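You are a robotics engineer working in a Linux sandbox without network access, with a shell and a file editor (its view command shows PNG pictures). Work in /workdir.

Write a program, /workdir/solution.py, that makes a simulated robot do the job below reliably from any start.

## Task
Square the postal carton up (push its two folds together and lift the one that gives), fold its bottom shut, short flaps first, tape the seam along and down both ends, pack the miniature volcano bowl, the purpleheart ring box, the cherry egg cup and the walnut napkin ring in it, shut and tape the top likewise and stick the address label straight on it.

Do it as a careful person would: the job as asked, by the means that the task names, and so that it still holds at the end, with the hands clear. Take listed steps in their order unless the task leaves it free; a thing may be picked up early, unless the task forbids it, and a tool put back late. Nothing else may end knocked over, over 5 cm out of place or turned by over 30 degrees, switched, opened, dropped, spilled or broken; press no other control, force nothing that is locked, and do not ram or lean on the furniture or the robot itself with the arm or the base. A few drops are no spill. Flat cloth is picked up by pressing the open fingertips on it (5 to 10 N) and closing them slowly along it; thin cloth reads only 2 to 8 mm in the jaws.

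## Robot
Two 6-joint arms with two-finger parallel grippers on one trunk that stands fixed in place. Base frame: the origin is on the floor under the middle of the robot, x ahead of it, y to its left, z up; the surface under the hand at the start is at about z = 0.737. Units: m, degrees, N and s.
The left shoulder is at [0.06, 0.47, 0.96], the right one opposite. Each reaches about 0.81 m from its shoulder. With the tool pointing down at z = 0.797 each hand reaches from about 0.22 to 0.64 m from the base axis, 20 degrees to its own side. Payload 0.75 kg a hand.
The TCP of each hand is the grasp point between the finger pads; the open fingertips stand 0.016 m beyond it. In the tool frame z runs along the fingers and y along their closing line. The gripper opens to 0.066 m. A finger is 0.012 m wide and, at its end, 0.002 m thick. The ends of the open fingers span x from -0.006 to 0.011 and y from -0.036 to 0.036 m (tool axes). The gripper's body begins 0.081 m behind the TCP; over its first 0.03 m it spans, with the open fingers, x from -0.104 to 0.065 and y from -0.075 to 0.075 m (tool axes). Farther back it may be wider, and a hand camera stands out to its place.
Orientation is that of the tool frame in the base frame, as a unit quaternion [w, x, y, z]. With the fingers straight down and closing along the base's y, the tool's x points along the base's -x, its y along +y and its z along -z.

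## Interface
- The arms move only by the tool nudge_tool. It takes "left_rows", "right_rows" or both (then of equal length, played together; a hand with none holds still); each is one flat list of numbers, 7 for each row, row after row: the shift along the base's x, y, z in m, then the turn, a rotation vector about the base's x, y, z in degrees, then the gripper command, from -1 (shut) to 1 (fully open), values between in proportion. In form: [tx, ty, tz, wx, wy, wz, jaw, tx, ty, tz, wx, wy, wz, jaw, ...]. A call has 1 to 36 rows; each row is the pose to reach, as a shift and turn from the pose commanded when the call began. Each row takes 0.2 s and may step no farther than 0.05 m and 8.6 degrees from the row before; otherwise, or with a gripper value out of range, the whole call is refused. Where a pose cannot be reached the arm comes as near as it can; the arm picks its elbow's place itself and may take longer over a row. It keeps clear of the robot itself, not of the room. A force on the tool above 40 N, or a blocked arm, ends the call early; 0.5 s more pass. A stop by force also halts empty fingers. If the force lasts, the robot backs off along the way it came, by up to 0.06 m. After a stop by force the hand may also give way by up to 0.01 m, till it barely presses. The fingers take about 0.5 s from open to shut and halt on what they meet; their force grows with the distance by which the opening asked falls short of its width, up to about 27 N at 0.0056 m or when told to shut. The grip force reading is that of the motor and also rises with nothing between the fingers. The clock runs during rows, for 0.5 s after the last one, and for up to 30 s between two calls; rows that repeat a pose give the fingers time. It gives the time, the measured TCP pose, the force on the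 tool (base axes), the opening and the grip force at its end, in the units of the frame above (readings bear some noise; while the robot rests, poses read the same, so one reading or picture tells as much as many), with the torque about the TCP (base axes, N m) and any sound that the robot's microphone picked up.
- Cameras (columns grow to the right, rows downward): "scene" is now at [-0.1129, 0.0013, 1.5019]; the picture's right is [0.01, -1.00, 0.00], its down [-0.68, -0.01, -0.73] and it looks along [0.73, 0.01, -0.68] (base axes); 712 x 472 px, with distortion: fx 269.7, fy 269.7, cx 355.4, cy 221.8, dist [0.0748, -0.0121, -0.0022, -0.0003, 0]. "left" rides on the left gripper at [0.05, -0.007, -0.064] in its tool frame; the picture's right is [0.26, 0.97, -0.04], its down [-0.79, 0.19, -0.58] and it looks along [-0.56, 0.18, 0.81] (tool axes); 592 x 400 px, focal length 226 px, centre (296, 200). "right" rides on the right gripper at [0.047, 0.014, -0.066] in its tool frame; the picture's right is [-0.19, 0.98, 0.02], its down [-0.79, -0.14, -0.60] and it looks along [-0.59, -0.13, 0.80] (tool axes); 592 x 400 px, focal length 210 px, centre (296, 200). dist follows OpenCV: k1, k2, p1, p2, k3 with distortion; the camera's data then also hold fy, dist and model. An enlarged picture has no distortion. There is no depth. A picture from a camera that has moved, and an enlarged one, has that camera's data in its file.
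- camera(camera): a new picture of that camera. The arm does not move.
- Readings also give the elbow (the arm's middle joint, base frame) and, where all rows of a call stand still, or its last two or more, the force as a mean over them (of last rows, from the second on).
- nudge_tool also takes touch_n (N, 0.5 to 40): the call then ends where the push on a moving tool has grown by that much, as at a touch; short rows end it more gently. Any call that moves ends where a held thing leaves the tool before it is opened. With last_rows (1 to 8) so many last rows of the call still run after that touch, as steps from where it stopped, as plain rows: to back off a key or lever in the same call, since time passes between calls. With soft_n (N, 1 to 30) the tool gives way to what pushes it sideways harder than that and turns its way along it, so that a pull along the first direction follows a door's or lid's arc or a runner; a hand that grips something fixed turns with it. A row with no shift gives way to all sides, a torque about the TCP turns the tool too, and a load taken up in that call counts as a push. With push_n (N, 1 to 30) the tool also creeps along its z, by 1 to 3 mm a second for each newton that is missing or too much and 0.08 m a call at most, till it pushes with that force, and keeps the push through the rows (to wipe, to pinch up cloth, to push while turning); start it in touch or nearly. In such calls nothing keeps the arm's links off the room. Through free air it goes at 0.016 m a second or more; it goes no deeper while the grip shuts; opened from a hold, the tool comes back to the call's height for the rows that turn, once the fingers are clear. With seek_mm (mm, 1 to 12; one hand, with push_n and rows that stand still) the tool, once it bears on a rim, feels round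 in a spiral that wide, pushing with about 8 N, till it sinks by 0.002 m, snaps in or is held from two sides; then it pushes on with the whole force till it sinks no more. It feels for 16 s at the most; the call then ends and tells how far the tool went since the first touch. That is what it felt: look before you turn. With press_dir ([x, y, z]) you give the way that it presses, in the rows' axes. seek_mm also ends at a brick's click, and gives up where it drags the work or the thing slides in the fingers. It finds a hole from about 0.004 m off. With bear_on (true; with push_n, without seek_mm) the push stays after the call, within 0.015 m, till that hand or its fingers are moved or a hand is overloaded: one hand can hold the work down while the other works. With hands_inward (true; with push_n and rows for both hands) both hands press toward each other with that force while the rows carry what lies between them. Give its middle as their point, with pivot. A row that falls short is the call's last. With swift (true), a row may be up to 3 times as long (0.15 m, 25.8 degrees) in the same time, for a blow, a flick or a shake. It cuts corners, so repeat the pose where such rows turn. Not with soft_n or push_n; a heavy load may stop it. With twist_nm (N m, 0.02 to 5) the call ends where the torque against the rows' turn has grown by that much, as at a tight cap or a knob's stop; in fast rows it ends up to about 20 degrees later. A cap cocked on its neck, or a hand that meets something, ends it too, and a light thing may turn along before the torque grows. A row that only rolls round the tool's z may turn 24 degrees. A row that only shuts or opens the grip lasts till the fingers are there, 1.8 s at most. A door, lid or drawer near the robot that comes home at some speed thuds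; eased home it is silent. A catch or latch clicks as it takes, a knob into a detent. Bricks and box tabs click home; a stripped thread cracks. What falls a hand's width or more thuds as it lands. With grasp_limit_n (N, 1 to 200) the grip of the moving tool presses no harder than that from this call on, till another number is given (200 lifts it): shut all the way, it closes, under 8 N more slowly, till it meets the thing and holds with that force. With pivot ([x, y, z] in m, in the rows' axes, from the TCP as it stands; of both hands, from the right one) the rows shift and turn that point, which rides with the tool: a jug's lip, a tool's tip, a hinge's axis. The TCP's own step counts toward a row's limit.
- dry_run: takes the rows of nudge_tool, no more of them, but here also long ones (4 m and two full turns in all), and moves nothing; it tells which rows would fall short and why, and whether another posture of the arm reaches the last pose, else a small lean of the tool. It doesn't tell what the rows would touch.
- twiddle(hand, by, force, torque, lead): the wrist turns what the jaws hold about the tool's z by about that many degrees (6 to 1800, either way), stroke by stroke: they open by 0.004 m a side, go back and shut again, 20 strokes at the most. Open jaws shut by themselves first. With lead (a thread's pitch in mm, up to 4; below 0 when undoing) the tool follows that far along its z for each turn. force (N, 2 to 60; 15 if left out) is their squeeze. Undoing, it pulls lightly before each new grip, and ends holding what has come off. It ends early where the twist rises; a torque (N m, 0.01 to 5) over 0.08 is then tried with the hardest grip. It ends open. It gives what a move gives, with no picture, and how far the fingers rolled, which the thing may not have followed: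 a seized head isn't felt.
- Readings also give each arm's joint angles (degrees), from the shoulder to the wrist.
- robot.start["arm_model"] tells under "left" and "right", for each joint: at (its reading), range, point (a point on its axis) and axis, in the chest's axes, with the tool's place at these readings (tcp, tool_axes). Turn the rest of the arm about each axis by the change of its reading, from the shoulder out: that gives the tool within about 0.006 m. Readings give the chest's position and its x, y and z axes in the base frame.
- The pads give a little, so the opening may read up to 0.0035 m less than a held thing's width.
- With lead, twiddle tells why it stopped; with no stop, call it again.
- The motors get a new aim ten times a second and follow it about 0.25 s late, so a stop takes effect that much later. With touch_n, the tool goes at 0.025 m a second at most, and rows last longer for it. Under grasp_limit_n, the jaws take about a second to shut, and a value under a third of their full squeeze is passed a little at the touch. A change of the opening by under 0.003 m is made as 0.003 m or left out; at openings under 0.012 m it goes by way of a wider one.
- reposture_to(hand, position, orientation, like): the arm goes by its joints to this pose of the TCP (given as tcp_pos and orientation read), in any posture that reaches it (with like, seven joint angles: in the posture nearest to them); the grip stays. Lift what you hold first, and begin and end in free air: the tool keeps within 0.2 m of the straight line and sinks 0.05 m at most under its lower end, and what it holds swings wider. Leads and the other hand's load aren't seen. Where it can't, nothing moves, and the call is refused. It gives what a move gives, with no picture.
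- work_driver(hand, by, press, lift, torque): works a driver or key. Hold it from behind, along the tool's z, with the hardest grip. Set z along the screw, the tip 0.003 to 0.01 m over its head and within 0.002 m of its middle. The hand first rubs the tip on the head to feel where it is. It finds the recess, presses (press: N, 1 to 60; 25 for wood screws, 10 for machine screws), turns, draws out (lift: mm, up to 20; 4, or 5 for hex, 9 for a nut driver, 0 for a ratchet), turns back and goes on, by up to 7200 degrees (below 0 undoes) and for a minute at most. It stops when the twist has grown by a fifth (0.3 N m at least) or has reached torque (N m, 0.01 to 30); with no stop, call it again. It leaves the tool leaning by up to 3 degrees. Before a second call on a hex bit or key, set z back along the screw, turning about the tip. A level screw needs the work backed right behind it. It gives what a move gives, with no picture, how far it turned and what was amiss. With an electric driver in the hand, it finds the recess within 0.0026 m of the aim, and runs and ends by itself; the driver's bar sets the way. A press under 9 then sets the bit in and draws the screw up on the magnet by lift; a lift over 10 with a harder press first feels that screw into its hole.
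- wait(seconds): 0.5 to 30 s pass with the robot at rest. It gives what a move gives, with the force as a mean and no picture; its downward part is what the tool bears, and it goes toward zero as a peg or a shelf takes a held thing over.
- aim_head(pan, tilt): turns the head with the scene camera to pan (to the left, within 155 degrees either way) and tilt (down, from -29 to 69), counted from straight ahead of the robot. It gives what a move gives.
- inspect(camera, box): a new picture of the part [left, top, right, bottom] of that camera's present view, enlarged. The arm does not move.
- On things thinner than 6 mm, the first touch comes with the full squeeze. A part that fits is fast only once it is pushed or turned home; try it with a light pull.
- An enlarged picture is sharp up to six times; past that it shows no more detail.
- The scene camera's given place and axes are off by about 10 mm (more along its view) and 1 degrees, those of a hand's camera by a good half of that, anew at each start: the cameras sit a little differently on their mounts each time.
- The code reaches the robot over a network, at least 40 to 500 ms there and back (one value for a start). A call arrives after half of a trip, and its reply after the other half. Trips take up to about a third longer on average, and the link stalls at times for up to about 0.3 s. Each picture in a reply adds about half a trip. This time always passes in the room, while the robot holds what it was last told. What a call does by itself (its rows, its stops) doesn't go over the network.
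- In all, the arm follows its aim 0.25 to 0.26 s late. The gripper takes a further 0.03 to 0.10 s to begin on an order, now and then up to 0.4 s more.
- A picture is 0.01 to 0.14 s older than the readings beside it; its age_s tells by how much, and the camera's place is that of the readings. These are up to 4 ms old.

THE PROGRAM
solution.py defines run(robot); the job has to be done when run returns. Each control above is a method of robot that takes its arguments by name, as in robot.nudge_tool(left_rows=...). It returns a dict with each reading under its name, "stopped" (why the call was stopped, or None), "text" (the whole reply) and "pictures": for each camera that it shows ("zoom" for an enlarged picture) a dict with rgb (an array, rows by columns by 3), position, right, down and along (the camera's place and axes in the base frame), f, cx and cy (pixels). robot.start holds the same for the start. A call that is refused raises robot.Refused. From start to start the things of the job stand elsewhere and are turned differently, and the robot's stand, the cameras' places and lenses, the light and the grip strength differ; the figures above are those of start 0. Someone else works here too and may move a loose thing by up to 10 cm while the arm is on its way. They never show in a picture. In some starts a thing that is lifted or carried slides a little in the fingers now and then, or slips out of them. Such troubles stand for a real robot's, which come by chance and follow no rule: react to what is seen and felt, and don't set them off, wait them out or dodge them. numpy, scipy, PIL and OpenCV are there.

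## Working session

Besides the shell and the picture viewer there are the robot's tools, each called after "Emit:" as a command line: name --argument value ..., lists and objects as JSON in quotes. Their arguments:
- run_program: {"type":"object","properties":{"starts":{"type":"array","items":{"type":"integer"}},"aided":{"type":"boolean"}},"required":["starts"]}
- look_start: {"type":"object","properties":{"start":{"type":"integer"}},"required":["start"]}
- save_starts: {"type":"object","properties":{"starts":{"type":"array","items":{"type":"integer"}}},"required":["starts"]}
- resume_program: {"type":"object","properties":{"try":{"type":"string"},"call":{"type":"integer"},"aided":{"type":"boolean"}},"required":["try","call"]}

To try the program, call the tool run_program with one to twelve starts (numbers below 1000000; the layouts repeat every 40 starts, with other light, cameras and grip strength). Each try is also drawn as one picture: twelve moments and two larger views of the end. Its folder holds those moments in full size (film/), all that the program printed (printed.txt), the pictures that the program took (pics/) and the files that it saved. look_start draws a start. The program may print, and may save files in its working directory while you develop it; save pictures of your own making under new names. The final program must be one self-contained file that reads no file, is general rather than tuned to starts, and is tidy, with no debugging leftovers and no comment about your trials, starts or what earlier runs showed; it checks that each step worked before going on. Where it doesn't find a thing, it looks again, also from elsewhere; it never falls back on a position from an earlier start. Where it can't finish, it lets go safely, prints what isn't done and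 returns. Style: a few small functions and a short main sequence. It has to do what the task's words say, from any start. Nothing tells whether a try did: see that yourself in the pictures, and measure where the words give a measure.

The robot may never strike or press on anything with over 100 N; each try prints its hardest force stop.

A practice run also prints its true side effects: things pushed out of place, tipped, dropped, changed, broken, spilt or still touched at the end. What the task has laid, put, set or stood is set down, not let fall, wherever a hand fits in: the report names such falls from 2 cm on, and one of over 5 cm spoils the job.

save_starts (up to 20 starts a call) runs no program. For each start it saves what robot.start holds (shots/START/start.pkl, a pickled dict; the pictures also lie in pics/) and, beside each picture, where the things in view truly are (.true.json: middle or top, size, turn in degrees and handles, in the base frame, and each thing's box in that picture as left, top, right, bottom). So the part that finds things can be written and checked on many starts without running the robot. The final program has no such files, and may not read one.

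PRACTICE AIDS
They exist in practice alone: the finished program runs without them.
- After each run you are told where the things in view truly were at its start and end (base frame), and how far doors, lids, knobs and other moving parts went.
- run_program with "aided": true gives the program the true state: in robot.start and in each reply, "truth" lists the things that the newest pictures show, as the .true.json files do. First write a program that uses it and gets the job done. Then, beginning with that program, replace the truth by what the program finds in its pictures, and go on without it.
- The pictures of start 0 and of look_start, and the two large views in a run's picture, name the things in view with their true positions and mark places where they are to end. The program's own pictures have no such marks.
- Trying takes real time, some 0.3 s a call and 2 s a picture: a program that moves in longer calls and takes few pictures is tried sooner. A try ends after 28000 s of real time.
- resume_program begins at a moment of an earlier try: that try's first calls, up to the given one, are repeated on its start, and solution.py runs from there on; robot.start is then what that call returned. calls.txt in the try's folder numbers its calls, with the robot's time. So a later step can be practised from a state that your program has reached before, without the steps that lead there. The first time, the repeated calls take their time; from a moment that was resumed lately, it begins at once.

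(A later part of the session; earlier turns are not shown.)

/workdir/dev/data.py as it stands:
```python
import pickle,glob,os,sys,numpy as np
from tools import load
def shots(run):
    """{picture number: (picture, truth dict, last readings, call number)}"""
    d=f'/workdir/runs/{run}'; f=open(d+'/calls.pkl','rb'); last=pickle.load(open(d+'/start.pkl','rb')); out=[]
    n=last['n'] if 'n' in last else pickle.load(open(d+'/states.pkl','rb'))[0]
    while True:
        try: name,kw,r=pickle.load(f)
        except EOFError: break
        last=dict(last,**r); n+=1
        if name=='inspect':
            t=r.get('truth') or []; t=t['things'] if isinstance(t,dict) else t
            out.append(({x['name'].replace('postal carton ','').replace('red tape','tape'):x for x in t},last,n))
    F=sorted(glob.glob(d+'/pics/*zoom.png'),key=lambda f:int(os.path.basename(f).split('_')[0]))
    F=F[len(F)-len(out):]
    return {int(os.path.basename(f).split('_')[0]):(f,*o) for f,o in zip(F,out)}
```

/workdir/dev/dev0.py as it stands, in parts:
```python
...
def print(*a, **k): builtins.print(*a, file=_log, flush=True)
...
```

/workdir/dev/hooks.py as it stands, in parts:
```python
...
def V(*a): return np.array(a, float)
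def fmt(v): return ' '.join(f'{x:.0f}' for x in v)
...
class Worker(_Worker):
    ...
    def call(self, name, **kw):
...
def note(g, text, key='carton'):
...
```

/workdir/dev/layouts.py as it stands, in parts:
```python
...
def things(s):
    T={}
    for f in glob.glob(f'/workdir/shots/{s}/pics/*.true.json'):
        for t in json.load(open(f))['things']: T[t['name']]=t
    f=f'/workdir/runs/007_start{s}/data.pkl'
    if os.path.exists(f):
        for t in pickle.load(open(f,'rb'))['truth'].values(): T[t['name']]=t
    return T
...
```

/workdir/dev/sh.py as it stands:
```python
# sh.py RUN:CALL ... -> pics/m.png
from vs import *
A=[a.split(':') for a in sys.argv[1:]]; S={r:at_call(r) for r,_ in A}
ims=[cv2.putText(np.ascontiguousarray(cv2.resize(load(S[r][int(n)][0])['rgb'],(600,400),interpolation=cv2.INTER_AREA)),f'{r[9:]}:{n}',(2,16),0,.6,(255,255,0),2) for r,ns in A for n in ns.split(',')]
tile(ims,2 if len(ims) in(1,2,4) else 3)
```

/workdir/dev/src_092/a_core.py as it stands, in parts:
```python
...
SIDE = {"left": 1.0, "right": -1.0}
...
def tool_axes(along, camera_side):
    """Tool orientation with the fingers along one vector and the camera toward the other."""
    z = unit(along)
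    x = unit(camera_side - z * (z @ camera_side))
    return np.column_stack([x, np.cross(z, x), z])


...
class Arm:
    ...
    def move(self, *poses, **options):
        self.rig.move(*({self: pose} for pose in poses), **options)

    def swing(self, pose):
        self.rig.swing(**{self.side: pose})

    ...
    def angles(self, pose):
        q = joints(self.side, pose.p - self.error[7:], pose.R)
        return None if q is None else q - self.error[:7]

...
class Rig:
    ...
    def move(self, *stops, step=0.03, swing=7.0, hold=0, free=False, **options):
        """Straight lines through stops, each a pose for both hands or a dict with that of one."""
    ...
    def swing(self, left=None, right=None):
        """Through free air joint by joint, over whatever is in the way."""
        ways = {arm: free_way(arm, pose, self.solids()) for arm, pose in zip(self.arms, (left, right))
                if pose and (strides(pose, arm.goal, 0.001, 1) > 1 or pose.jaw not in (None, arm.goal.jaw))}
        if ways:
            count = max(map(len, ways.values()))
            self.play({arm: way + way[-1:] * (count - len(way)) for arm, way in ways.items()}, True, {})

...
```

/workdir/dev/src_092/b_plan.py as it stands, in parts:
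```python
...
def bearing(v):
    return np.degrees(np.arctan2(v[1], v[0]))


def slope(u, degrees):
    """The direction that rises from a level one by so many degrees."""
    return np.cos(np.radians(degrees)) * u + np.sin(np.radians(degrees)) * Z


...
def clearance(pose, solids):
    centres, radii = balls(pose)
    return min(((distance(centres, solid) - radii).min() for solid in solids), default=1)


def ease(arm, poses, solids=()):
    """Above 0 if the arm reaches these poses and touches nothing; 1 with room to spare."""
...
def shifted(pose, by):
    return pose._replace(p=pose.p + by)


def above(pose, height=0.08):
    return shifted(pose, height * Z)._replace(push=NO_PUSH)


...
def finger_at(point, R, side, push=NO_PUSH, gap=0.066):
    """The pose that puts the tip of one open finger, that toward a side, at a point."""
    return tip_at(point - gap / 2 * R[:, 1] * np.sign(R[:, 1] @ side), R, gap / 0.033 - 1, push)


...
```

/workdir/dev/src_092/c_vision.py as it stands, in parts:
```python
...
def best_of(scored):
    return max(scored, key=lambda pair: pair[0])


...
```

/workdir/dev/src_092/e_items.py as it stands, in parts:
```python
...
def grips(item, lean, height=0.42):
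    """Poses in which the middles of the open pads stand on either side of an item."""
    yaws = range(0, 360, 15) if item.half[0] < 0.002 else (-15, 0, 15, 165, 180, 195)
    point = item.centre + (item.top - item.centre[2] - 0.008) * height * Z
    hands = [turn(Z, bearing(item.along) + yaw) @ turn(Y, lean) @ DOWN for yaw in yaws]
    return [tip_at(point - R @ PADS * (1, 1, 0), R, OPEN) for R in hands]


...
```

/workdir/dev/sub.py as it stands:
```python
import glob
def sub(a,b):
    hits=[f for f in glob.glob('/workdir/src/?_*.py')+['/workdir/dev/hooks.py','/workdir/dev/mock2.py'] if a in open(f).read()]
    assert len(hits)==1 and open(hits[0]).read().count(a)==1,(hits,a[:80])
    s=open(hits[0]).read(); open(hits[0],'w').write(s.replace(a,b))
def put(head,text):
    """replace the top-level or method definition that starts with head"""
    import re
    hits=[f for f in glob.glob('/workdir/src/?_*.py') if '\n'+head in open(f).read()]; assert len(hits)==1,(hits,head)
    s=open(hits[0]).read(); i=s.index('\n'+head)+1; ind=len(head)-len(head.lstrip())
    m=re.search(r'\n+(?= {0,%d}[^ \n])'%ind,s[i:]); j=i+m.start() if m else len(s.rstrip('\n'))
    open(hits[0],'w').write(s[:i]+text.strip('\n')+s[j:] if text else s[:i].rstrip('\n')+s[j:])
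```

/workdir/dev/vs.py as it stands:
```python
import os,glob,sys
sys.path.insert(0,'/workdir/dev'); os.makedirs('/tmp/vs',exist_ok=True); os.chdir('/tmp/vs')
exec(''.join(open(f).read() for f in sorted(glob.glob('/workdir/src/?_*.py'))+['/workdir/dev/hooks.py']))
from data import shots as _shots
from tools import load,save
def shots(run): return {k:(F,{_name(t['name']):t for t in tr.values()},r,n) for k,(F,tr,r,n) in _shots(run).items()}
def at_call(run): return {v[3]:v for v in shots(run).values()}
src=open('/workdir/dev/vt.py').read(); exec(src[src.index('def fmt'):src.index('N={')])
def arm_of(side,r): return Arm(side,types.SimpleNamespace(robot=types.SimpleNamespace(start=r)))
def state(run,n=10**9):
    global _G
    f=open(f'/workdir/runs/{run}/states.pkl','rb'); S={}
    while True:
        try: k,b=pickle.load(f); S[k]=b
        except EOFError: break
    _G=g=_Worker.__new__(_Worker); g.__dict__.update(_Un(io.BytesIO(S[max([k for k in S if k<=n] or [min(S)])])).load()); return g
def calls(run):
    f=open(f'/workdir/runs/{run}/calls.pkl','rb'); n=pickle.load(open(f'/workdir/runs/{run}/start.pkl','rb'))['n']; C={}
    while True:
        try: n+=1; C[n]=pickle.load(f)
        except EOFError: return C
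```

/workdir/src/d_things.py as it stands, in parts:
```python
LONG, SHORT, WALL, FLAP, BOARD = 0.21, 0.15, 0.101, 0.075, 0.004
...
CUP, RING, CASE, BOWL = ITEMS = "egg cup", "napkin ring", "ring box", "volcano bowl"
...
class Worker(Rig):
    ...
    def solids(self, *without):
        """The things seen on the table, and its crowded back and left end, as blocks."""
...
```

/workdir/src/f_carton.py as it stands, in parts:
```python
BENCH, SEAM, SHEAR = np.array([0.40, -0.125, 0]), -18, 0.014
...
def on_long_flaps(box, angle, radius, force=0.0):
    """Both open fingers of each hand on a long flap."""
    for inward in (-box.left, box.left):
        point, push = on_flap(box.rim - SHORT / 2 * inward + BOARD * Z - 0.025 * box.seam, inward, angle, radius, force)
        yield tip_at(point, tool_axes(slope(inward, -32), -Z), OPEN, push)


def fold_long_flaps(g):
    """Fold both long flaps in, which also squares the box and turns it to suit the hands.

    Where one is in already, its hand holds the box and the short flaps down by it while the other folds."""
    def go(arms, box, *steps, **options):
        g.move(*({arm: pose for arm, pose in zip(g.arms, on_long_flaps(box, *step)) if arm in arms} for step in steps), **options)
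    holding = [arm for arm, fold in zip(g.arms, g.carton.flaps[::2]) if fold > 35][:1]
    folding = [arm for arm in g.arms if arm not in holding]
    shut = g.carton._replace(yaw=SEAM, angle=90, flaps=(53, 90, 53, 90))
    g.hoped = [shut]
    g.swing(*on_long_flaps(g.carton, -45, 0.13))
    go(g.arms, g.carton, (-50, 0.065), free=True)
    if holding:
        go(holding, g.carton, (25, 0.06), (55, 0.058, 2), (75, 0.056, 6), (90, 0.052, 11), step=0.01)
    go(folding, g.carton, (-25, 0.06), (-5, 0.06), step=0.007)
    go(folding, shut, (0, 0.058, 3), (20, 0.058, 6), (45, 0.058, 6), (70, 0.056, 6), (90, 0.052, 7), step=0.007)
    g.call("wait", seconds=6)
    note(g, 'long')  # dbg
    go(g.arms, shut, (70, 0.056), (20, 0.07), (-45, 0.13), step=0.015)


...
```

```bash
cd /workdir/dev; OMP_NUM_THREADS=1 python3 sh.py 092_start55:304,308,314,319,328,335; python3 - <<'E'
from vs import *
C=calls('092_start55')
for n in (304,308,314,321,335):
    tr=C[n][2]['truth']; tr=tr['things'] if isinstance(tr,dict) else tr
    print(n,[(t['name'][14:].replace(' flap',''),t.get('now')) for t in tr if 'now' in t and ('bottom' in t['name'] or 'wall' in t['name'])])
E
grep -h " long:" ../runs/09[12]_*/log.txt | awk '{$1="";$3="";$4="";$5="";print}' | cut -d'|' -f1 | grep -v " tl" | cut -c1-70
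```

```text
304 [('right bottom', 157.3), ('left bottom', 150.5), ('right wall', 89.1), ('left wall', 89.1), ('back wall', 90.9), ('front bottom', -1.3), ('back bottom', -10.8)]
308 [('back bottom', -10.7), ('back wall', 92.6)]
314 [('right bottom', 95.4), ('front bottom', 5.7), ('back bottom', 86.1), ('right wall', 87.4), ('left bottom', 94.5), ('back wall', 92.6), ('left wall', 87.4)]
321 [('front bottom', 5.7), ('back bottom', 49.7), ('back wall', 92.6), ('right bottom', 94.8), ('left bottom', 94.4), ('right wall', 87.4), ('left wall', 87.4)]
335 [('front bottom', 6.1), ('back bottom', 90.4), ('right bottom', 93.9), ('left bottom', 91.1), ('back wall', 92.6), ('right wall', 87.4), ('left wall', 87.4)]
 long:    yaw 162 tilt 90 a 87 bb90 bf90 bl98 br98 
 long:    yaw 162 tilt 90 a 87 bb90 bf90 bl98 br99 
 long:    yaw 162 tilt 90 a 87 bb90 bf90 bl96 br95 
 long:    yaw 161 tilt 90 a 87 bb90 bf90 bl96 br96 
 long:    yaw 162 tilt 90 a 87 bb91 bf90 bl99 br99 
 long:    yaw 161 tilt 90 a 87 bb90 bf90 bl98 br98 
 long:    yaw 161 tilt 90 a 87 bb90 bf90 bl99 br99 
 long:    yaw 162 tilt 90 a 87 bb90 bf90 bl96 br96 
 long:    yaw 162 tilt 90 a 87 bb90 bf90 bl98 br97 
 long:    yaw 162 tilt 90 a 87 bb90 bf90 bl96 br96 
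 long:    yaw 162 tilt 90 a 87 bb90 bf90 bl98 br98 
 long:    yaw 162 tilt 90 a 87 bb90 bf90 bl98 br98 
 long:    yaw 162 tilt 90 a 87 bb90 bf90 bl91 br90 
 long:    yaw 162 tilt 90 a 87 bb90 bf90 bl97 br98 
 long:    yaw 162 tilt 90 a 87 bb90 bf90 bl98 br98 
 long:    yaw 162 tilt 90 a 87 bb91 bf90 bl99 br99 
 long:    yaw 162 tilt 90 a 87 bb90 bf90 bl94 br95 
 long:    yaw 162 tilt 90 a 87 bb90 bf90 bl93 br94 
 long:    yaw 164 tilt 90 a 87 bb86 bf6 bl94 br95 
 long:    yaw 163 tilt 92 a 87 bb90 bf6 bl91 br94 tb19 
 long:    yaw 163 tilt 92 a 87 bb90 bf6 bl91 br94 tb19 
 long:    yaw 163 tilt 91 a 87 bb90 bf6 bl91 br94 tb19 
 long:    yaw 163 tilt 91 a 87 bb90 bf6 bl91 br94 tb19 tf-3 
 long:    yaw 162 tilt 91 a 87 bb90 bf6 bl91 br94 tb19 tf-4 
 long:    yaw 162 tilt 90 a 87 bb90 bf90 bl96 br96 
 long:    yaw 162 tilt 90 a 87 bb90 bf90 bl96 br96 
 long:    yaw 163 tilt 90 a 87 bb90 bf90 bl98 br98 
```

View /workdir/pics/m.png

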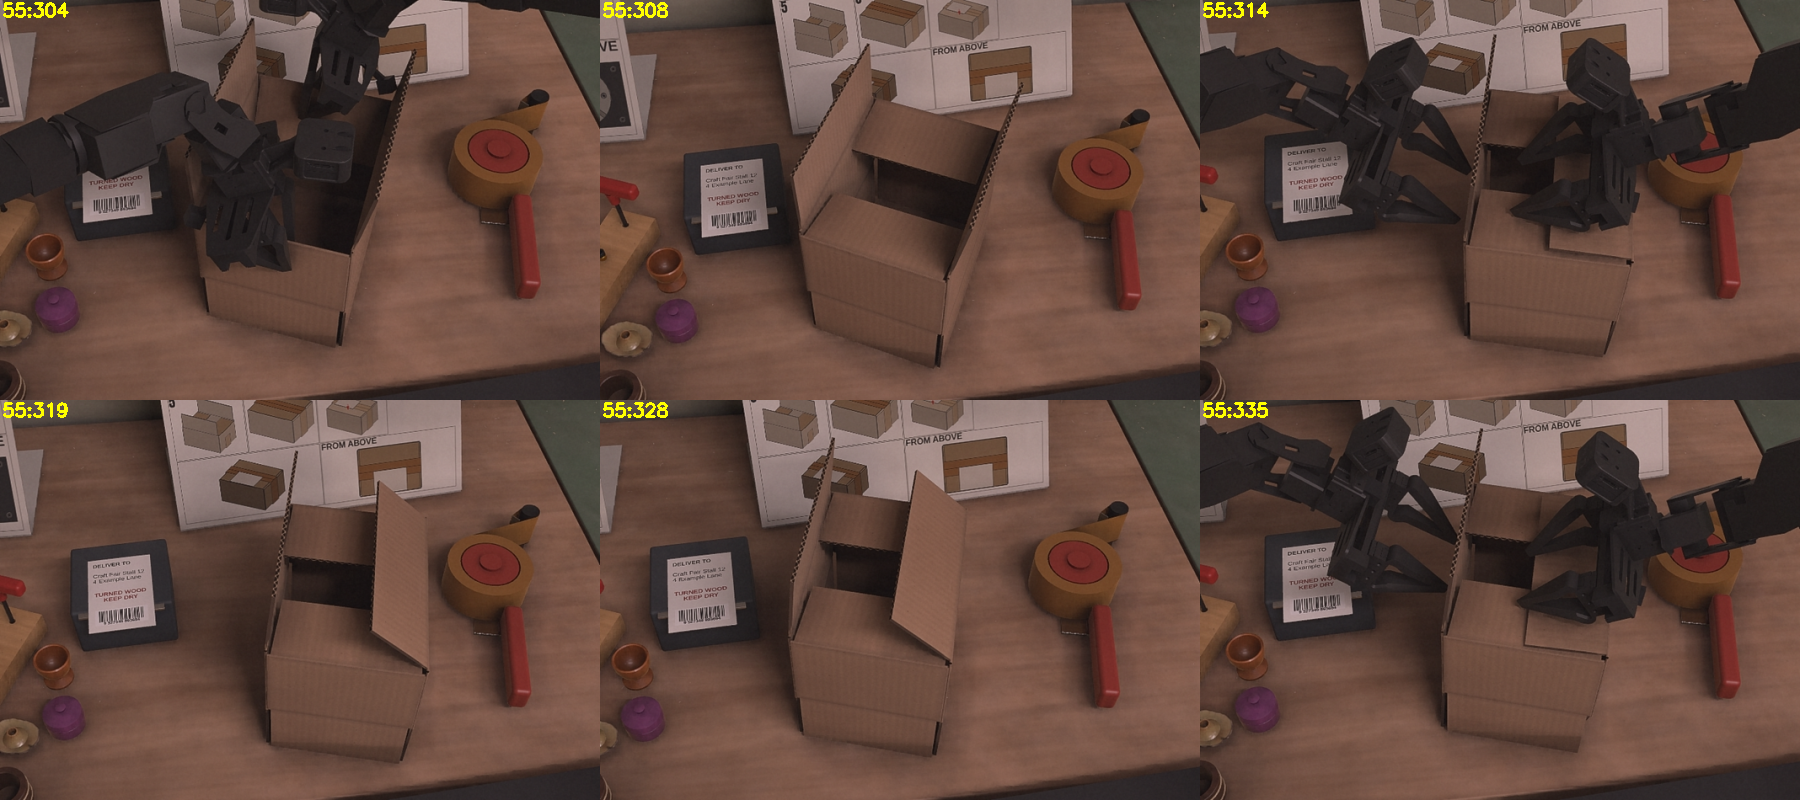

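```bash
cd /workdir/dev; cat > e_tmp.py <<'E'
from sub import *
put('def fold_long_flaps(','''def hold_long_flap(arm, box):
    """Press the long flap on an arm's side down with one finger, and with it the short ones; the other finger braces the wall."""
    def hold(out, force=0.0):
        tip = box.lid + (SHORT / 2 + BOARD + out) * left - 0.025 * box.seam - 0.042 * Z
        return finger_at(tip, tool_axes(slope(-left, -50), -box.seam), left, -force * (Z + 0.3 * left))
    left = SIDE[arm.side] * box.left
    arm.swing(above(hold(0.015), 0.1))
    arm.move(above(hold(0.015), 0.045), free=True)
    arm.move(hold(0.012, 5), hold(0, 13), step=0.01)


def fold_long_flaps(g):
    """Fold both long flaps in, which also turns the box to suit the hands. Where one is in already, its hand holds the box by it."""
    def hands(box, *step):
        return {arm: pose for arm, pose in zip(g.arms, on_long_flaps(box, *step)) if arm not in holding}

    def go(box, *steps, **options):
        g.move(*(hands(box, *step) for step in steps), **options)
    holding = [arm for arm, fold in zip(g.arms, g.carton.flaps[::2]) if fold > 35][:1]
    shut = g.carton._replace(yaw=SEAM, angle=90, flaps=(53, 90, 53, 90))
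    g.hoped = [shut]
    for arm in holding:
        hold_long_flap(arm, g.carton)
    g.swing(*map(hands(g.carton, -45, 0.13).get, g.arms))
    go(g.carton, (-50, 0.065), free=True)
    go(g.carton, (-25, 0.06), (-5, 0.06), step=0.007)
    go(shut, (0, 0.06, 3), (20, 0.062, 6), (45, 0.065, 6), (70, 0.06, 6), (90, 0.052, 7), step=0.007)
    g.call("wait", seconds=6)
    note(g, 'long')  # dbg
    go(shut, (70, 0.056), (20, 0.07), (-45, 0.13), step=0.015)
    for arm in holding:
        arm.move(above(shifted(arm.goal, -0.06 * arm.goal.R[:, 2]), 0.06), step=0.015)
''')
E
python3 e_tmp.py; OMP_NUM_THREADS=1 python3 sh.py 092_start68:481,486,507; python3 - <<'E'
from vs import *
C=calls('092_start68')
for n in range(478,486): print(n,C[n][0],{k:len(v)//7 for k,v in C[n][1].items() if 'rows' in k},C[n][2].get('left_tcp_pos'),C[n][2].get('left_contact_force'),C[n][2].get('left_joint angles'))
E
ls ../runs/092_start68/film | head -20
```

```text
478 nudge_tool {'left_rows': 19} [0.444, 0.4141, 1.014] [5.3, -0.9, 0.9] [13.5, 1.3, 0.0, 98.2, -10.7, 73.7, -27.3]
479 nudge_tool {'left_rows': 7} [0.3009, 0.4494, 1.0311] [4.0, -0.9, 1.7] [4.3, -21.0, 0.0, 116.8, 0.7, 85.5, 5.5]
480 inspect {} None None None
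481 inspect {} None None None
482 nudge_tool {'left_rows': 20} [0.6226, 0.2389, 0.9046] [-7.4, 3.9, 0.2] [29.7, 39.5, 0.0, 66.4, -29.4, 52.8, -84.2]
483 nudge_tool {'left_rows': 7} [0.6477, 0.1059, 0.809] [-7.6, 6.4, 3.5] [38.8, 61.4, 0.0, 48.0, -40.8, 40.3, -117.3]
484 nudge_tool {'left_rows': 4} [0.6448, 0.0981, 0.7748] [-2.2, 0.6, 2.5] [39.7, 66.0, 0.0, 45.8, -43.9, 38.9, -113.1]
485 reposture_to {} [0.644, 0.0989, 0.7745] [-4.2, 1.7, 1.1] [39.7, 66.0, 0.0, 45.7, -43.5, 39.3, -113.4]
00_0s.png
01_48s.png
02_82s.png
03_138s.png
04_226s.png
05_351s.png
06_491s.png
07_674s.png
08_832s.png
09_1024s.png
10_1198s.png
11_1431s.png
```

View /workdir/pics/m.png

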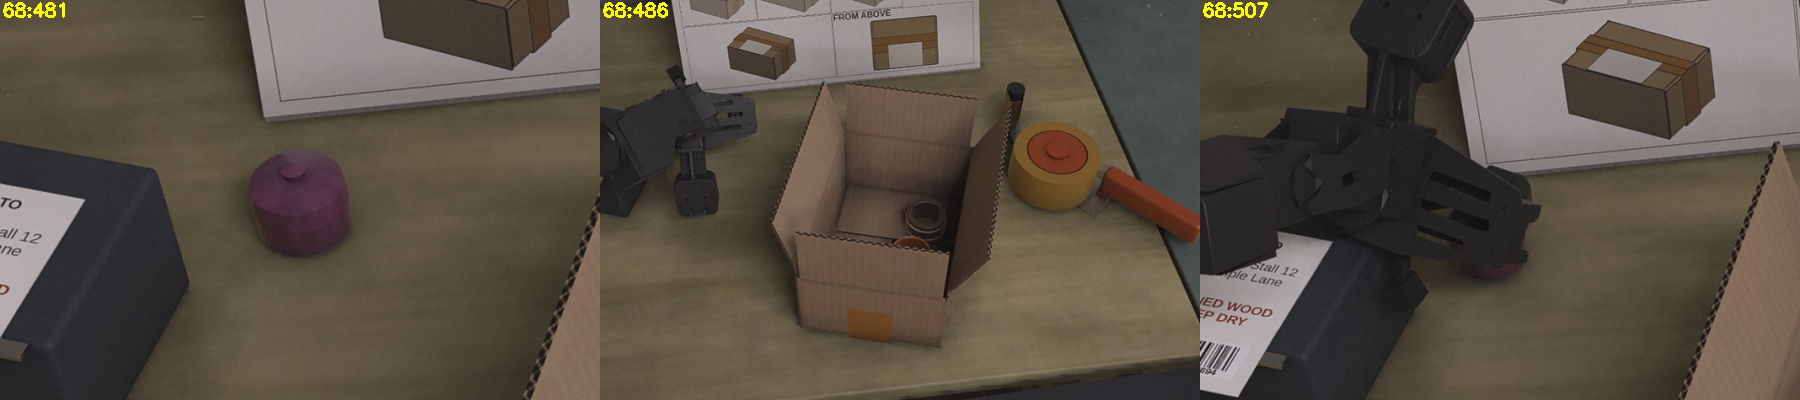

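```bash
cd /workdir/dev; OMP_NUM_THREADS=1 python3 - <<'E'
from vs import *
for run in ('092_start68','089_start28'):
  g=state(run,0); item=g.things[CASE].solid; S=g.solids(CASE,'carton',CUP,RING,BOWL); print(fmt(item.centre*1000),fmt(V(*g.things['label feeder'].place)*[1000,1000,1]))
  for lean in (-55,-50,-45,-40,-35,35,40,45,50):
    for h in (0.42,.67):
        e,p=best_of((ease(g.left,[p,above(p)],S),p) for p in grips(item,lean,h))
        if e>-1.5: print(lean,h,f'{e:.2f}',fmt(g.left.angles(p)),'dir',round(bearing(p.R[:,2])),fmt([1000*clearance(p,[s]) for s in S if clearance(p,[s])<.03]),'|',fmt([1000*clearance(above(p),[s]) for s in S if clearance(p,[s])<.03]))
E
```

```text
646 94 743 559 234 -22
-55 0.42 -1.19 40 65 0 57 -73 29 93 dir -7 28 4 -18 | 28 41 28
-55 0.67 -0.73 40 64 0 57 -72 29 92 dir -7 28 4 -11 | 28 46 34
-50 0.42 -0.71 39 65 0 53 -56 31 77 dir -7 28 3 -11 | 28 44 30
-50 0.67 -0.48 31 60 0 62 28 10 -29 dir -37 13 4 -7 | 13 44 37
-45 0.42 -0.27 31 62 0 57 13 18 -15 dir -37 13 9 -4 | 13 46 39
-45 0.67 -0.27 31 61 0 57 13 19 -14 dir -37 13 13 -4 | 13 52 46
-40 0.42 -0.04 31 63 0 51 8 28 -9 dir -37 13 17 -1 | 13 54 47
-40 0.67 -0.04 31 63 0 51 8 28 -9 dir -37 13 21 -1 | 13 60 53
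-35 0.42 0.21 31 66 0 42 5 38 -7 dir -37 13 25 3 | 13 62 51
-35 0.67 0.21 31 66 0 42 5 39 -6 dir -37 13 25 3 | 13 68 56
35 0.42 -0.99 34 66 0 44 -12 38 -158 dir -22 24 12 -15 | 24 56 40
35 0.67 -0.51 37 69 0 35 -23 49 -136 dir -7 16 -8 | 59 41
40 0.42 -0.53 38 67 0 43 -32 40 -127 dir -7 7 -8 | 50 34
40 0.67 -0.53 38 66 0 44 -31 41 -128 dir -7 12 -8 | 56 40
45 0.42 -0.56 39 65 0 50 -43 34 -116 dir -7 5 -8 | 46 31
45 0.67 -0.50 39 64 0 50 -43 35 -116 dir -7 9 -7 | 52 38
50 0.42 -0.71 39 64 0 54 -58 31 -101 dir -7 4 -11 | 43 29
50 0.67 -0.47 39 63 0 55 -57 31 -102 dir -7 6 -7 | 48 35
646 94 742 559 234 -22
-55 0.42 -1.20 39 64 0 58 -75 27 94 dir -9 28 1 -18 | 28 40 28
-55 0.67 -0.74 39 63 0 59 -74 27 93 dir -9 28 1 -11 | 28 45 34
-50 0.42 -0.72 39 64 0 54 -57 29 76 dir -9 28 -0 -11 | 28 44 31
-50 0.67 -0.37 30 60 0 62 37 11 -40 dir -39 14 4 -6 | 14 42 36
-45 0.42 -0.27 31 62 0 57 19 19 -22 dir -39 14 9 -4 | 14 44 39
-45 0.67 -0.17 31 61 0 57 18 19 -21 dir -39 14 13 -3 | 14 50 45
-40 0.42 -0.04 31 63 0 51 11 28 -14 dir -39 14 17 -1 | 14 52 47
-40 0.67 -0.04 31 63 0 51 11 28 -14 dir -39 14 21 -1 | 14 58 54
-35 0.42 0.02 31 66 0 42 7 38 -10 dir -39 14 22 0 | 14 60 51
-35 0.67 0.02 31 66 0 42 7 39 -10 dir -39 14 22 0 | 14 66 56
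35 0.42 -0.53 37 69 0 37 -22 46 -138 dir -9 9 -8 | 53 36
35 0.67 -0.53 37 68 0 37 -22 47 -138 dir -9 15 -8 | 59 41
40 0.42 -0.61 38 66 0 45 -31 38 -129 dir -9 5 -9 | 50 34
40 0.67 -0.61 38 65 0 46 -31 39 -130 dir -9 11 -9 | 55 40
45 0.42 -0.66 38 64 0 52 -43 32 -117 dir -9 2 -10 | 46 31
45 0.67 -0.61 38 63 0 52 -43 32 -118 dir -9 7 -9 | 52 38
50 0.42 -0.72 39 64 0 56 -59 28 -102 dir -9 1 -11 | 43 29
50 0.67 -0.58 39 63 0 56 -58 29 -103 dir -9 3 -9 | 48 35
```

```bash
cd /workdir && wc -l src/*.py && cat dev/b.sh dev/M.sh dev/L.sh && cat src/a_core.py src/b_plan.py
```

```text
  241 src/a_core.py
  124 src/b_plan.py
  141 src/c_vision.py
  284 src/d_things.py
  136 src/e_items.py
  334 src/f_carton.py
  242 src/g_tape.py
   88 src/h_label.py
   75 src/i_job.py
 1665 total
#!/bin/bash
# usage: b.sh [STOP] [RUN CALL]   (dev build)   |  b.sh final
cd /workdir
if [ "$1" == final ]; then cat src/?_*.py | grep -v '# dbg$' > solution.py
else cat src/?_*.py dev/hooks.py > solution.py; echo "STOP = ${1:-99}" >> solution.py
 [ -n "$2" ] && { dev/res.py $2 $3; cat dev/st.py >> solution.py; }
fi
python3 -m py_compile solution.py
#!/bin/bash
cd /workdir; echo ${@:-0 1 2 3 4 5 6 7 8 9 10 11 14 15 17 18 19 23 25 26 28} | tr ' ' '\n' | OMP_NUM_THREADS=1 xargs -P2 -I{} sh -c "python3 dev/mock2.py {} 2>&1 | grep -E '!!|ABORT|rror|FAIL|line ' | sed 's/^/{}/'"
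#!/bin/bash
# L.sh RUN_startN [from-regex [to-regex]] : log part;  no regex = digest
f=/workdir/runs/$1/log.txt
if [ -z "$2" ]; then grep -E "^== .* #[1-9]|FAILED|!|search|calib|table|ABORT|DONE|Error|Failed" $f | sed 's/<[^>]*> //g' | grep -vE "0.00 0.00|pack_one #1|tip_over #1" | cut -c1-${W:-140}
else sed -n "/$2/,/${3:-ZZZ}/p" $f | sed 's/<a rip[^>]*> /R /g' | cut -c1-${W:-160}; fi
"""Square a postal carton up, shut and tape its bottom, pack it, shut and tape its top, and label it."""
import re
from collections import namedtuple
from contextlib import suppress
from functools import partial
from itertools import islice, product, takewhile

import cv2
import numpy as np
from numpy.linalg import norm
from scipy.optimize import least_squares
from scipy.spatial import ConvexHull
from scipy.spatial.transform import Rotation as Rot

X, Y, Z = np.eye(3)
SIDE = {"left": 1.0, "right": -1.0}


class Failed(Exception):
    """A step of the job could not be done."""


def unit(v):
    v = np.asarray(v, float)
    return v / norm(v)


def turn(axis, degrees):
    return Rot.from_rotvec(unit(axis) * np.radians(degrees)).as_matrix()


def rotvec(R):
    return np.degrees(Rot.from_matrix(R).as_rotvec())


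def tool_axes(along, camera_side):
    """Tool orientation with the fingers along one vector and the camera toward the other."""
    z = unit(along)
    x = unit(camera_side - z * (z @ camera_side))
    return np.column_stack([x, np.cross(z, x), z])


DOWN = tool_axes(-Z, -X)
UPPER, FORE, HAND, KINK = 0.306, 0.300, 0.200, 11.3


def joints(side, p, R):
    """Joint angles that put the TCP at this pose, or None if it is out of reach."""
    w = p - HAND * R[:, 2] - np.array([0.06, 0.47 * SIDE[side], 0.96])
    r, d = np.hypot(w[0], w[1]), norm(w)
    if d > UPPER + FORE - 1e-3:
        return None
    yaw = np.degrees(np.arctan2(w[1], w[0]))
    bend = np.degrees(np.arccos((d * d - UPPER ** 2 - FORE ** 2) / (2 * UPPER * FORE)))
    lean = np.degrees(np.arctan2(r, w[2]) - np.arccos((d * d + UPPER ** 2 - FORE ** 2) / (2 * UPPER * d)))
    F = turn(Z, yaw) @ turn(Y, lean + bend - 90)
    M = F.T @ R @ np.array([[0, 0, -1], [0, 1, 0], [1, 0, 0.]])
    a, b, c = Rot.from_matrix(M).as_euler("XYX", degrees=True)
    s = -SIDE[side]
    return np.array([s * yaw, lean - KINK, 0, bend + KINK, s * a, b, s * c])


def tool_pose(side, q):
    """Pose of the TCP at these joint angles."""
    s = -SIDE[side]
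    upper = turn(Z, s * q[0]) @ turn(Y, q[1] + KINK)
    fore = upper @ turn(Y, q[3] - KINK - 90)
    R = fore @ Rot.from_euler("XYX", [s * q[4], q[5], s * q[6]], degrees=True).as_matrix() @ np.array([[0, 0, 1], [0, 1, 0], [-1, 0, 0.]])
    return np.array([0.06, 0.47 * SIDE[side], 0.96]) + UPPER * upper[:, 2] + FORE * fore[:, 0] + HAND * R[:, 2], R


LOW = np.array([-175, -104, -999, 2, -175, -105, -175.])
HIGH = np.array([175, 70, 999, 178, 175, 126, 175.])
STIFFNESS = np.array([72, 210, 1, 210, 65, 100, 7.])
SAG = np.array([0, 2.2, 0, 2.0, 4.0, 2.0, 0])
FRICTION = np.array([0.25, 0.03, 0, 0.38, 0.2, 0.1, 0.35])
LOAD_FRICTION = np.array([0, 1.15, 0, 0.3, 0.5, 0.3, 0])
OPEN, SHUT, NO_PUSH = 1.0, -1.0, np.zeros(3)
Pose = namedtuple("Pose", "p R jaw push", defaults=(None, None, None, NO_PUSH))
Tool = namedtuple("Tool", "tip centre weight")
FINGERS = Tool(0.016 * Z, 0 * Z, 0.0)


def tip_at(point, R, jaw=None, push=NO_PUSH):
    """The pose that puts the fingertips at a point, pushing with a force."""
    return Pose(point - 0.016 * R[:, 2], R, jaw, push)


def margin(q):
    """Degrees left to the nearest joint limit."""
    return -99.0 if q is None else float(min((q - LOW).min(), (HIGH - q).min()))


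def blend(R0, R1, t):
    return Rot.from_rotvec(np.radians(rotvec(R1 @ R0.T)) * t).as_matrix() @ R0


def strides(a, b, step, swing):
    """How many rows it takes from one pose to another."""
    return max(1, int(np.ceil(max(norm(b.p - a.p) / step, norm(rotvec(b.R @ a.R.T)) / swing, norm(b.push - a.push) / 3))))


def between(a, b, count):
    return [Pose(a.p + (b.p - a.p) * t, blend(a.R, b.R, t), b.jaw, a.push + (b.push - a.push) * t)
            for t in np.arange(1, count + 1) / count]


class Arm:
    """One arm: where its hand is, the pose wanted of it, and the pose commanded to get there."""
    tool, error = FINGERS, np.zeros(10)

    def __init__(self, side, rig):
        self.side, self.rig, self.trim = side, rig, np.zeros((2, 7))
        self.read(rig.robot.start)
        self.rest(OPEN)

    def move(self, *poses, **options):
        self.rig.move(*({self: pose} for pose in poses), **options)

    def swing(self, pose):
        self.rig.swing(**{self.side: pose})

    def pose(self, q):
        """The true pose at these joint readings. The arm's error is an offset for each joint and a shift of its shoulder."""
        p, R = tool_pose(self.side, q + self.error[:7])
        return Pose(p + self.error[7:], R)

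    def angles(self, pose):
        q = joints(self.side, pose.p - self.error[7:], pose.R)
        return None if q is None else q - self.error[:7]

    def read(self, reply):
        s = self.side
        if s + "_tcp_pos" in reply:
            p, self.q, self.force = (np.array(reply[s + key], float) for key in ("_tcp_pos", "_joint angles", "_contact_force"))
            self.told, self.gap = Pose(p, Rot.from_quat(np.roll(reply[s + "_orientation"], -1)).as_matrix()), reply[s + "_finger_gap"]
            true, (p, R) = self.pose(self.q), tool_pose(s, self.q)
            self.p, self.R = self.told.p + true.p - p, true.R @ R.T @ self.told.R
            self.tip = self.p + 0.016 * self.R[:, 2]

    def command(self, pose):
        """The pose to command next so that the soft, sticky joints come to rest at the wanted one."""
        q = self.angles(pose)
        if q is None:
            return pose
        nudged = [self.pose(q + 0.01 * e) for e in np.eye(7)]
        tip, mass, load = (np.degrees([n.p - pose.p + (n.R - pose.R) @ point for n in nudged]) / 0.01
                           for point in (self.tool.tip, -0.11 * Z, self.tool.centre))
        strain = np.degrees((tip @ pose.push + load[:, 2] * self.tool.weight) / STIFFNESS)
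        self.way, self.last = np.clip(self.way + (q + 0.2 * strain - self.last) / 0.15, -1, 1), q + 0.2 * strain
        q = q + strain + SAG * mass[:, 2] + (FRICTION + LOAD_FRICTION * np.abs(mass[:, 2])) * self.way
        return Pose(*tool_pose(self.side, np.clip(q + (self.trim * self.shares()).sum(0), LOW + 0.3, HIGH - 0.3)), pose.jaw)

    def shares(self):
        return np.array([1 + self.way, 1 - self.way]) / 2

    def rest(self, jaw):
        """Aim at the pose that the arm is in."""
        self.goal, self.way, self.last = Pose(self.p, self.R, jaw), np.zeros(7), self.angles(self)
        self.last = self.q if self.last is None else self.last
        self.sent = self.command(self.goal)

    def learn(self):
        """After a move in free air, what is missing corrects later moves, mostly those the same way."""
        wanted, got = self.angles(self.goal), self.angles(self)
        if wanted is not None and got is not None and abs(got[5]) > 12:
            self.trim = np.clip(self.trim + np.clip(wanted - got, -1, 1) * (0.25 + 0.5 * self.shares()), -2.5, 2.5)


class Rig:
    """The robot with its two arms."""

    def __init__(self, robot):
        self.robot = robot
        self.left, self.right = self.arms = Arm("left", self), Arm("right", self)

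    def call(self, name, **arguments):
        reply = getattr(self.robot, name)(**arguments)
        self.left.read(reply)
        self.right.read(reply)
        return reply

    def move(self, *stops, step=0.03, swing=7.0, hold=0, free=False, **options):
        """Straight lines through stops, each a pose for both hands or a dict with that of one."""
        rows = {}
        for stop in stops:
            stop = stop if isinstance(stop, dict) else dict(zip(self.arms, stop))
            count = max(strides(rows.setdefault(arm, [arm.goal])[-1], pose, step, swing) for arm, pose in stop.items())
            for arm, pose in stop.items():
                rows[arm] += between(rows[arm][-1], pose, count)
        self.play({arm: r[1:] + r[-1:] * hold for arm, r in rows.items()}, free, options)

    def swing(self, left=None, right=None):
        """Through free air joint by joint, over whatever is in the way."""
        ways = {arm: free_way(arm, pose, self.solids()) for arm, pose in zip(self.arms, (left, right))
                if pose and (strides(pose, arm.goal, 0.001, 1) > 1 or pose.jaw not in (None, arm.goal.jaw))}
        if ways:
            count = max(map(len, ways.values()))
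            self.play({arm: way + way[-1:] * (count - len(way)) for arm, way in ways.items()}, True, {})

    def play(self, poses, free, options):
        rows = {arm: [(arm.goal, arm.sent)] for arm in poses}
        commands = {arm: [arm.command(pose) for pose in poses[arm]] for arm in poses}
        for i in range(len(next(iter(poses.values())))):
            count = max(strides(rows[arm][-1][1], commands[arm][i], 0.049, 8.4) for arm in poses)
            for arm in poses:
                rows[arm] += [(poses[arm][i], c) for c in between(rows[arm][-1][1], commands[arm][i], count)]
        rows = {arm: r[1:] for arm, r in rows.items()}
        while all(rows.values()):
            count = min(len(list(takewhile(lambda row: norm(rotvec(row[1].R @ arm.sent.R.T)) < 140, r[:36])))
                        for arm, r in rows.items())
            reply = self.call("nudge_tool", **options, **{
                arm.side + "_rows": [float(v) for _, c in r[:count] for v in (*(c.p - arm.sent.p), *rotvec(c.R @ arm.sent.R.T), c.jaw)]
                for arm, r in rows.items()})
            slip = re.search(r"stopped in row (\d+).*left the tool", reply["text"])
            count = min(count, int(slip[1])) if slip else count
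            for arm, r in rows.items():
                arm.goal, arm.sent = r[count - 1]
                rows[arm] = r[count:]
            if reply["stopped"] or "out of reach" in reply["text"]:
                for arm in rows:
                    self.stay(arm)
                if not slip or any(arm.goal.jaw == SHUT and arm.gap < 0.001 for arm in rows):
                    raise Failed("a thing slipped from the hand" if slip else "a move was cut short")
                return self.play({arm: [pose for pose, _ in r] for arm, r in rows.items()}, False, options)
        for arm in rows if free else ():
            if norm(arm.p - poses[arm][-1].p) > 0.022:
                log('  !! resync', arm.side, fmt(1000 * (arm.p - arm.goal.p)))  # dbg
                self.stay(arm)
                arm.move(poses[arm][-1])
            arm.learn()

    def stay(self, arm):
        """After a move that was cut short, aim at the pose that the arm has got to."""
        arm.rest(arm.goal.jaw)
        c = arm.sent
        try:
            self.call("reposture_to", hand=arm.side, position=c.p.tolist(), like=arm.q.tolist(),
                      orientation=np.roll(Rot.from_matrix(c.R).as_quat(), 1).tolist())
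        except self.robot.Refused:
            arm.sent = arm.told._replace(jaw=c.jaw)


Solid = namedtuple("Solid", "centre along half round top")
PLATFORM = Solid(np.zeros(3), X, (0.165, 0.7), 0.0, 0.835)
TABLE = Solid(np.zeros(3), X, (2, 2), 0.0, 0.75)
TABLE_BACK = Solid(np.array([0.89, 0, 0]), X, (0.2, 1), 0.0, 1.01)
FINGER = np.array([(x * s, y, z, r) for s in (1, -1) for x, y, z, r in (
    (4, 1, 14, 2), (7, 4, 0, 4.5), (9, 7, -15, 7.5), (11, 12, -35, 12), (13, 12, -58, 13))]) / 1000
BODY = np.array([(0, y, z, 18) for y in range(-60, 61, 30) for z in (-89, -118)] + [
    (0, 0, -150, 35), (0, 0, -195, 38), (-42, 0, -125, 18), (-88, 0, -120, 26), (52, 0, -78, 12)]) / 1000


def heading(degrees):
    return turn(Z, degrees) @ X


def bearing(v):
    return np.degrees(np.arctan2(v[1], v[0]))


def slope(u, degrees):
    """The direction that rises from a level one by so many degrees."""
    return np.cos(np.radians(degrees)) * u + np.sin(np.radians(degrees)) * Z


def axes(along):
    """Level axes: along, to its left, and up."""
    return np.array([[along[0], -along[1], 0], [along[1], along[0], 0], [0, 0, 1]])


def balls(pose):
    """The hand as a set of balls: their centres and radii."""
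    finger = FINGER + [0, (pose.jaw + 1) * 0.0165, 0, 0]
    both = np.vstack([finger, finger * [1, -1, 1, 1], BODY])
    return pose.p + both[:, :3] @ pose.R.T, both[:, 3]


def distance(points, solid):
    """How far points are from an upright block with rounded corners."""
    d = np.abs((points - solid.centre) @ axes(solid.along))[..., :2] - solid.half
    side = norm(np.maximum(d, 0), axis=-1) + np.minimum(d.max(-1), 0) - solid.round
    over = points[..., 2] - solid.top
    return np.hypot(np.maximum(side, 0), np.maximum(over, 0)) + np.minimum(np.maximum(side, over), 0)


def clearance(pose, solids):
    centres, radii = balls(pose)
    return min(((distance(centres, solid) - radii).min() for solid in solids), default=1)


def ease(arm, poses, solids=()):
    """Above 0 if the arm reaches these poses and touches nothing; 1 with room to spare."""
    worst = 1.0
    for pose in poses:
        q = arm.angles(pose)
        if margin(q) < 0:
            return -9.0
        worst = min(worst, margin(q) / 10, (q[3] - 18) / 20, (q[5] - 15) / 12, (165 - abs(q[4])) / 15,
                    (clearance(pose, [PLATFORM]) - 0.011) / 0.005, clearance(pose, solids) / 0.015)
    return worst


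def shifted(pose, by):
    return pose._replace(p=pose.p + by)


def above(pose, height=0.08):
    return shifted(pose, height * Z)._replace(push=NO_PUSH)


def moved(pose, R, about, to):
    """A pose that rides on a thing which turns about a point and takes that point to another."""
    return pose._replace(p=to + R @ (pose.p - about), R=R @ pose.R, push=R @ pose.push)


def finger_at(point, R, side, push=NO_PUSH, gap=0.066):
    """The pose that puts the tip of one open finger, that toward a side, at a point."""
    return tip_at(point - gap / 2 * R[:, 1] * np.sign(R[:, 1] @ side), R, gap / 0.033 - 1, push)


def gap(a, b):
    """The level gap from the outline of one block to another block."""
    edge = np.linspace(-1, 1, 13)
    outline = np.array([(*p, 0) for t in edge for s in (-1, 1) for p in ((t, s), (s, t))]) * [*a.half, 0]
    return distance(a.centre + outline @ axes(a.along).T, b._replace(top=9)).min() - a.round


def bounds(parts, yaw):
    """The upright block around some parts."""
    points = corners(parts) @ turn(Z, yaw)
    low, high = points.min(0), points.max(0)
    half = (high - low)[:2] / 2
    radius = half.min() if parts[0].shape[1] > 4 else 0.0
    return Solid(turn(Z, yaw) @ (*low[:2] + half, low[2]), heading(yaw), half - radius, radius, high[2])


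def free_way(arm, pose, solids):
    """The rows that take an arm to a pose by its joints, with the shoulder raised as far as the room asks."""
    q, jaw, solids = arm.angles(pose), arm.goal.jaw if pose.jaw is None else pose.jaw, [PLATFORM, TABLE, *solids]
    if margin(q) < 0:
        raise Failed(f"a place is out of the {arm.side} arm's reach")

    def leg(a, b):
        poses = [arm.pose(angles) for angles in np.linspace(a, b, 9)]
        count = max(strides(*pair, 0.04 / 8, 7.5 / 8) for pair in zip(poses, poses[1:]))
        return [arm.pose(angles)._replace(jaw=jaw) for angles in np.linspace(a, b, count + 1)[1:]]
    ends, ways = [(end.p, clearance(end, solids)) for end in (arm.goal, pose._replace(jaw=jaw))], []
    for lifts in sorted(product((0, 7, 15, 25), repeat=2), key=sum):
        stops = [arm.q, *(np.array([arm.q, q]) - np.outer(lifts, np.eye(7)[1])), q]
        way = [row for a, b in zip(stops, stops[1:]) if norm(a - b) > 0 for row in leg(a, b)] or [pose._replace(jaw=jaw)]
        lack = max(min(0.035, *(room + 0.15 * norm(row.p - p) for p, room in ends)) - clearance(row, solids) for row in way)
        if lack < 0.004:
            return way
        ways.append((lack + sum(lifts) / 5000, way))
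    log('  !! tight swing', arm.side, round(1000 * min(w[0] for w in ways)))  # dbg
    return min(ways, key=lambda way: way[0])[1]


def feel_down(arm, depth=0.02):
    """Lower a hand bit by bit until it bears on something; gives how far it went."""
    before, start = arm.force[2], arm.goal.p[2]
    while arm.force[2] < max(before, 0) + 5 and arm.goal.p[2] > start - depth:
        arm.move(shifted(arm.goal, -0.0025 * Z))
    return start - arm.goal.p[2]
```

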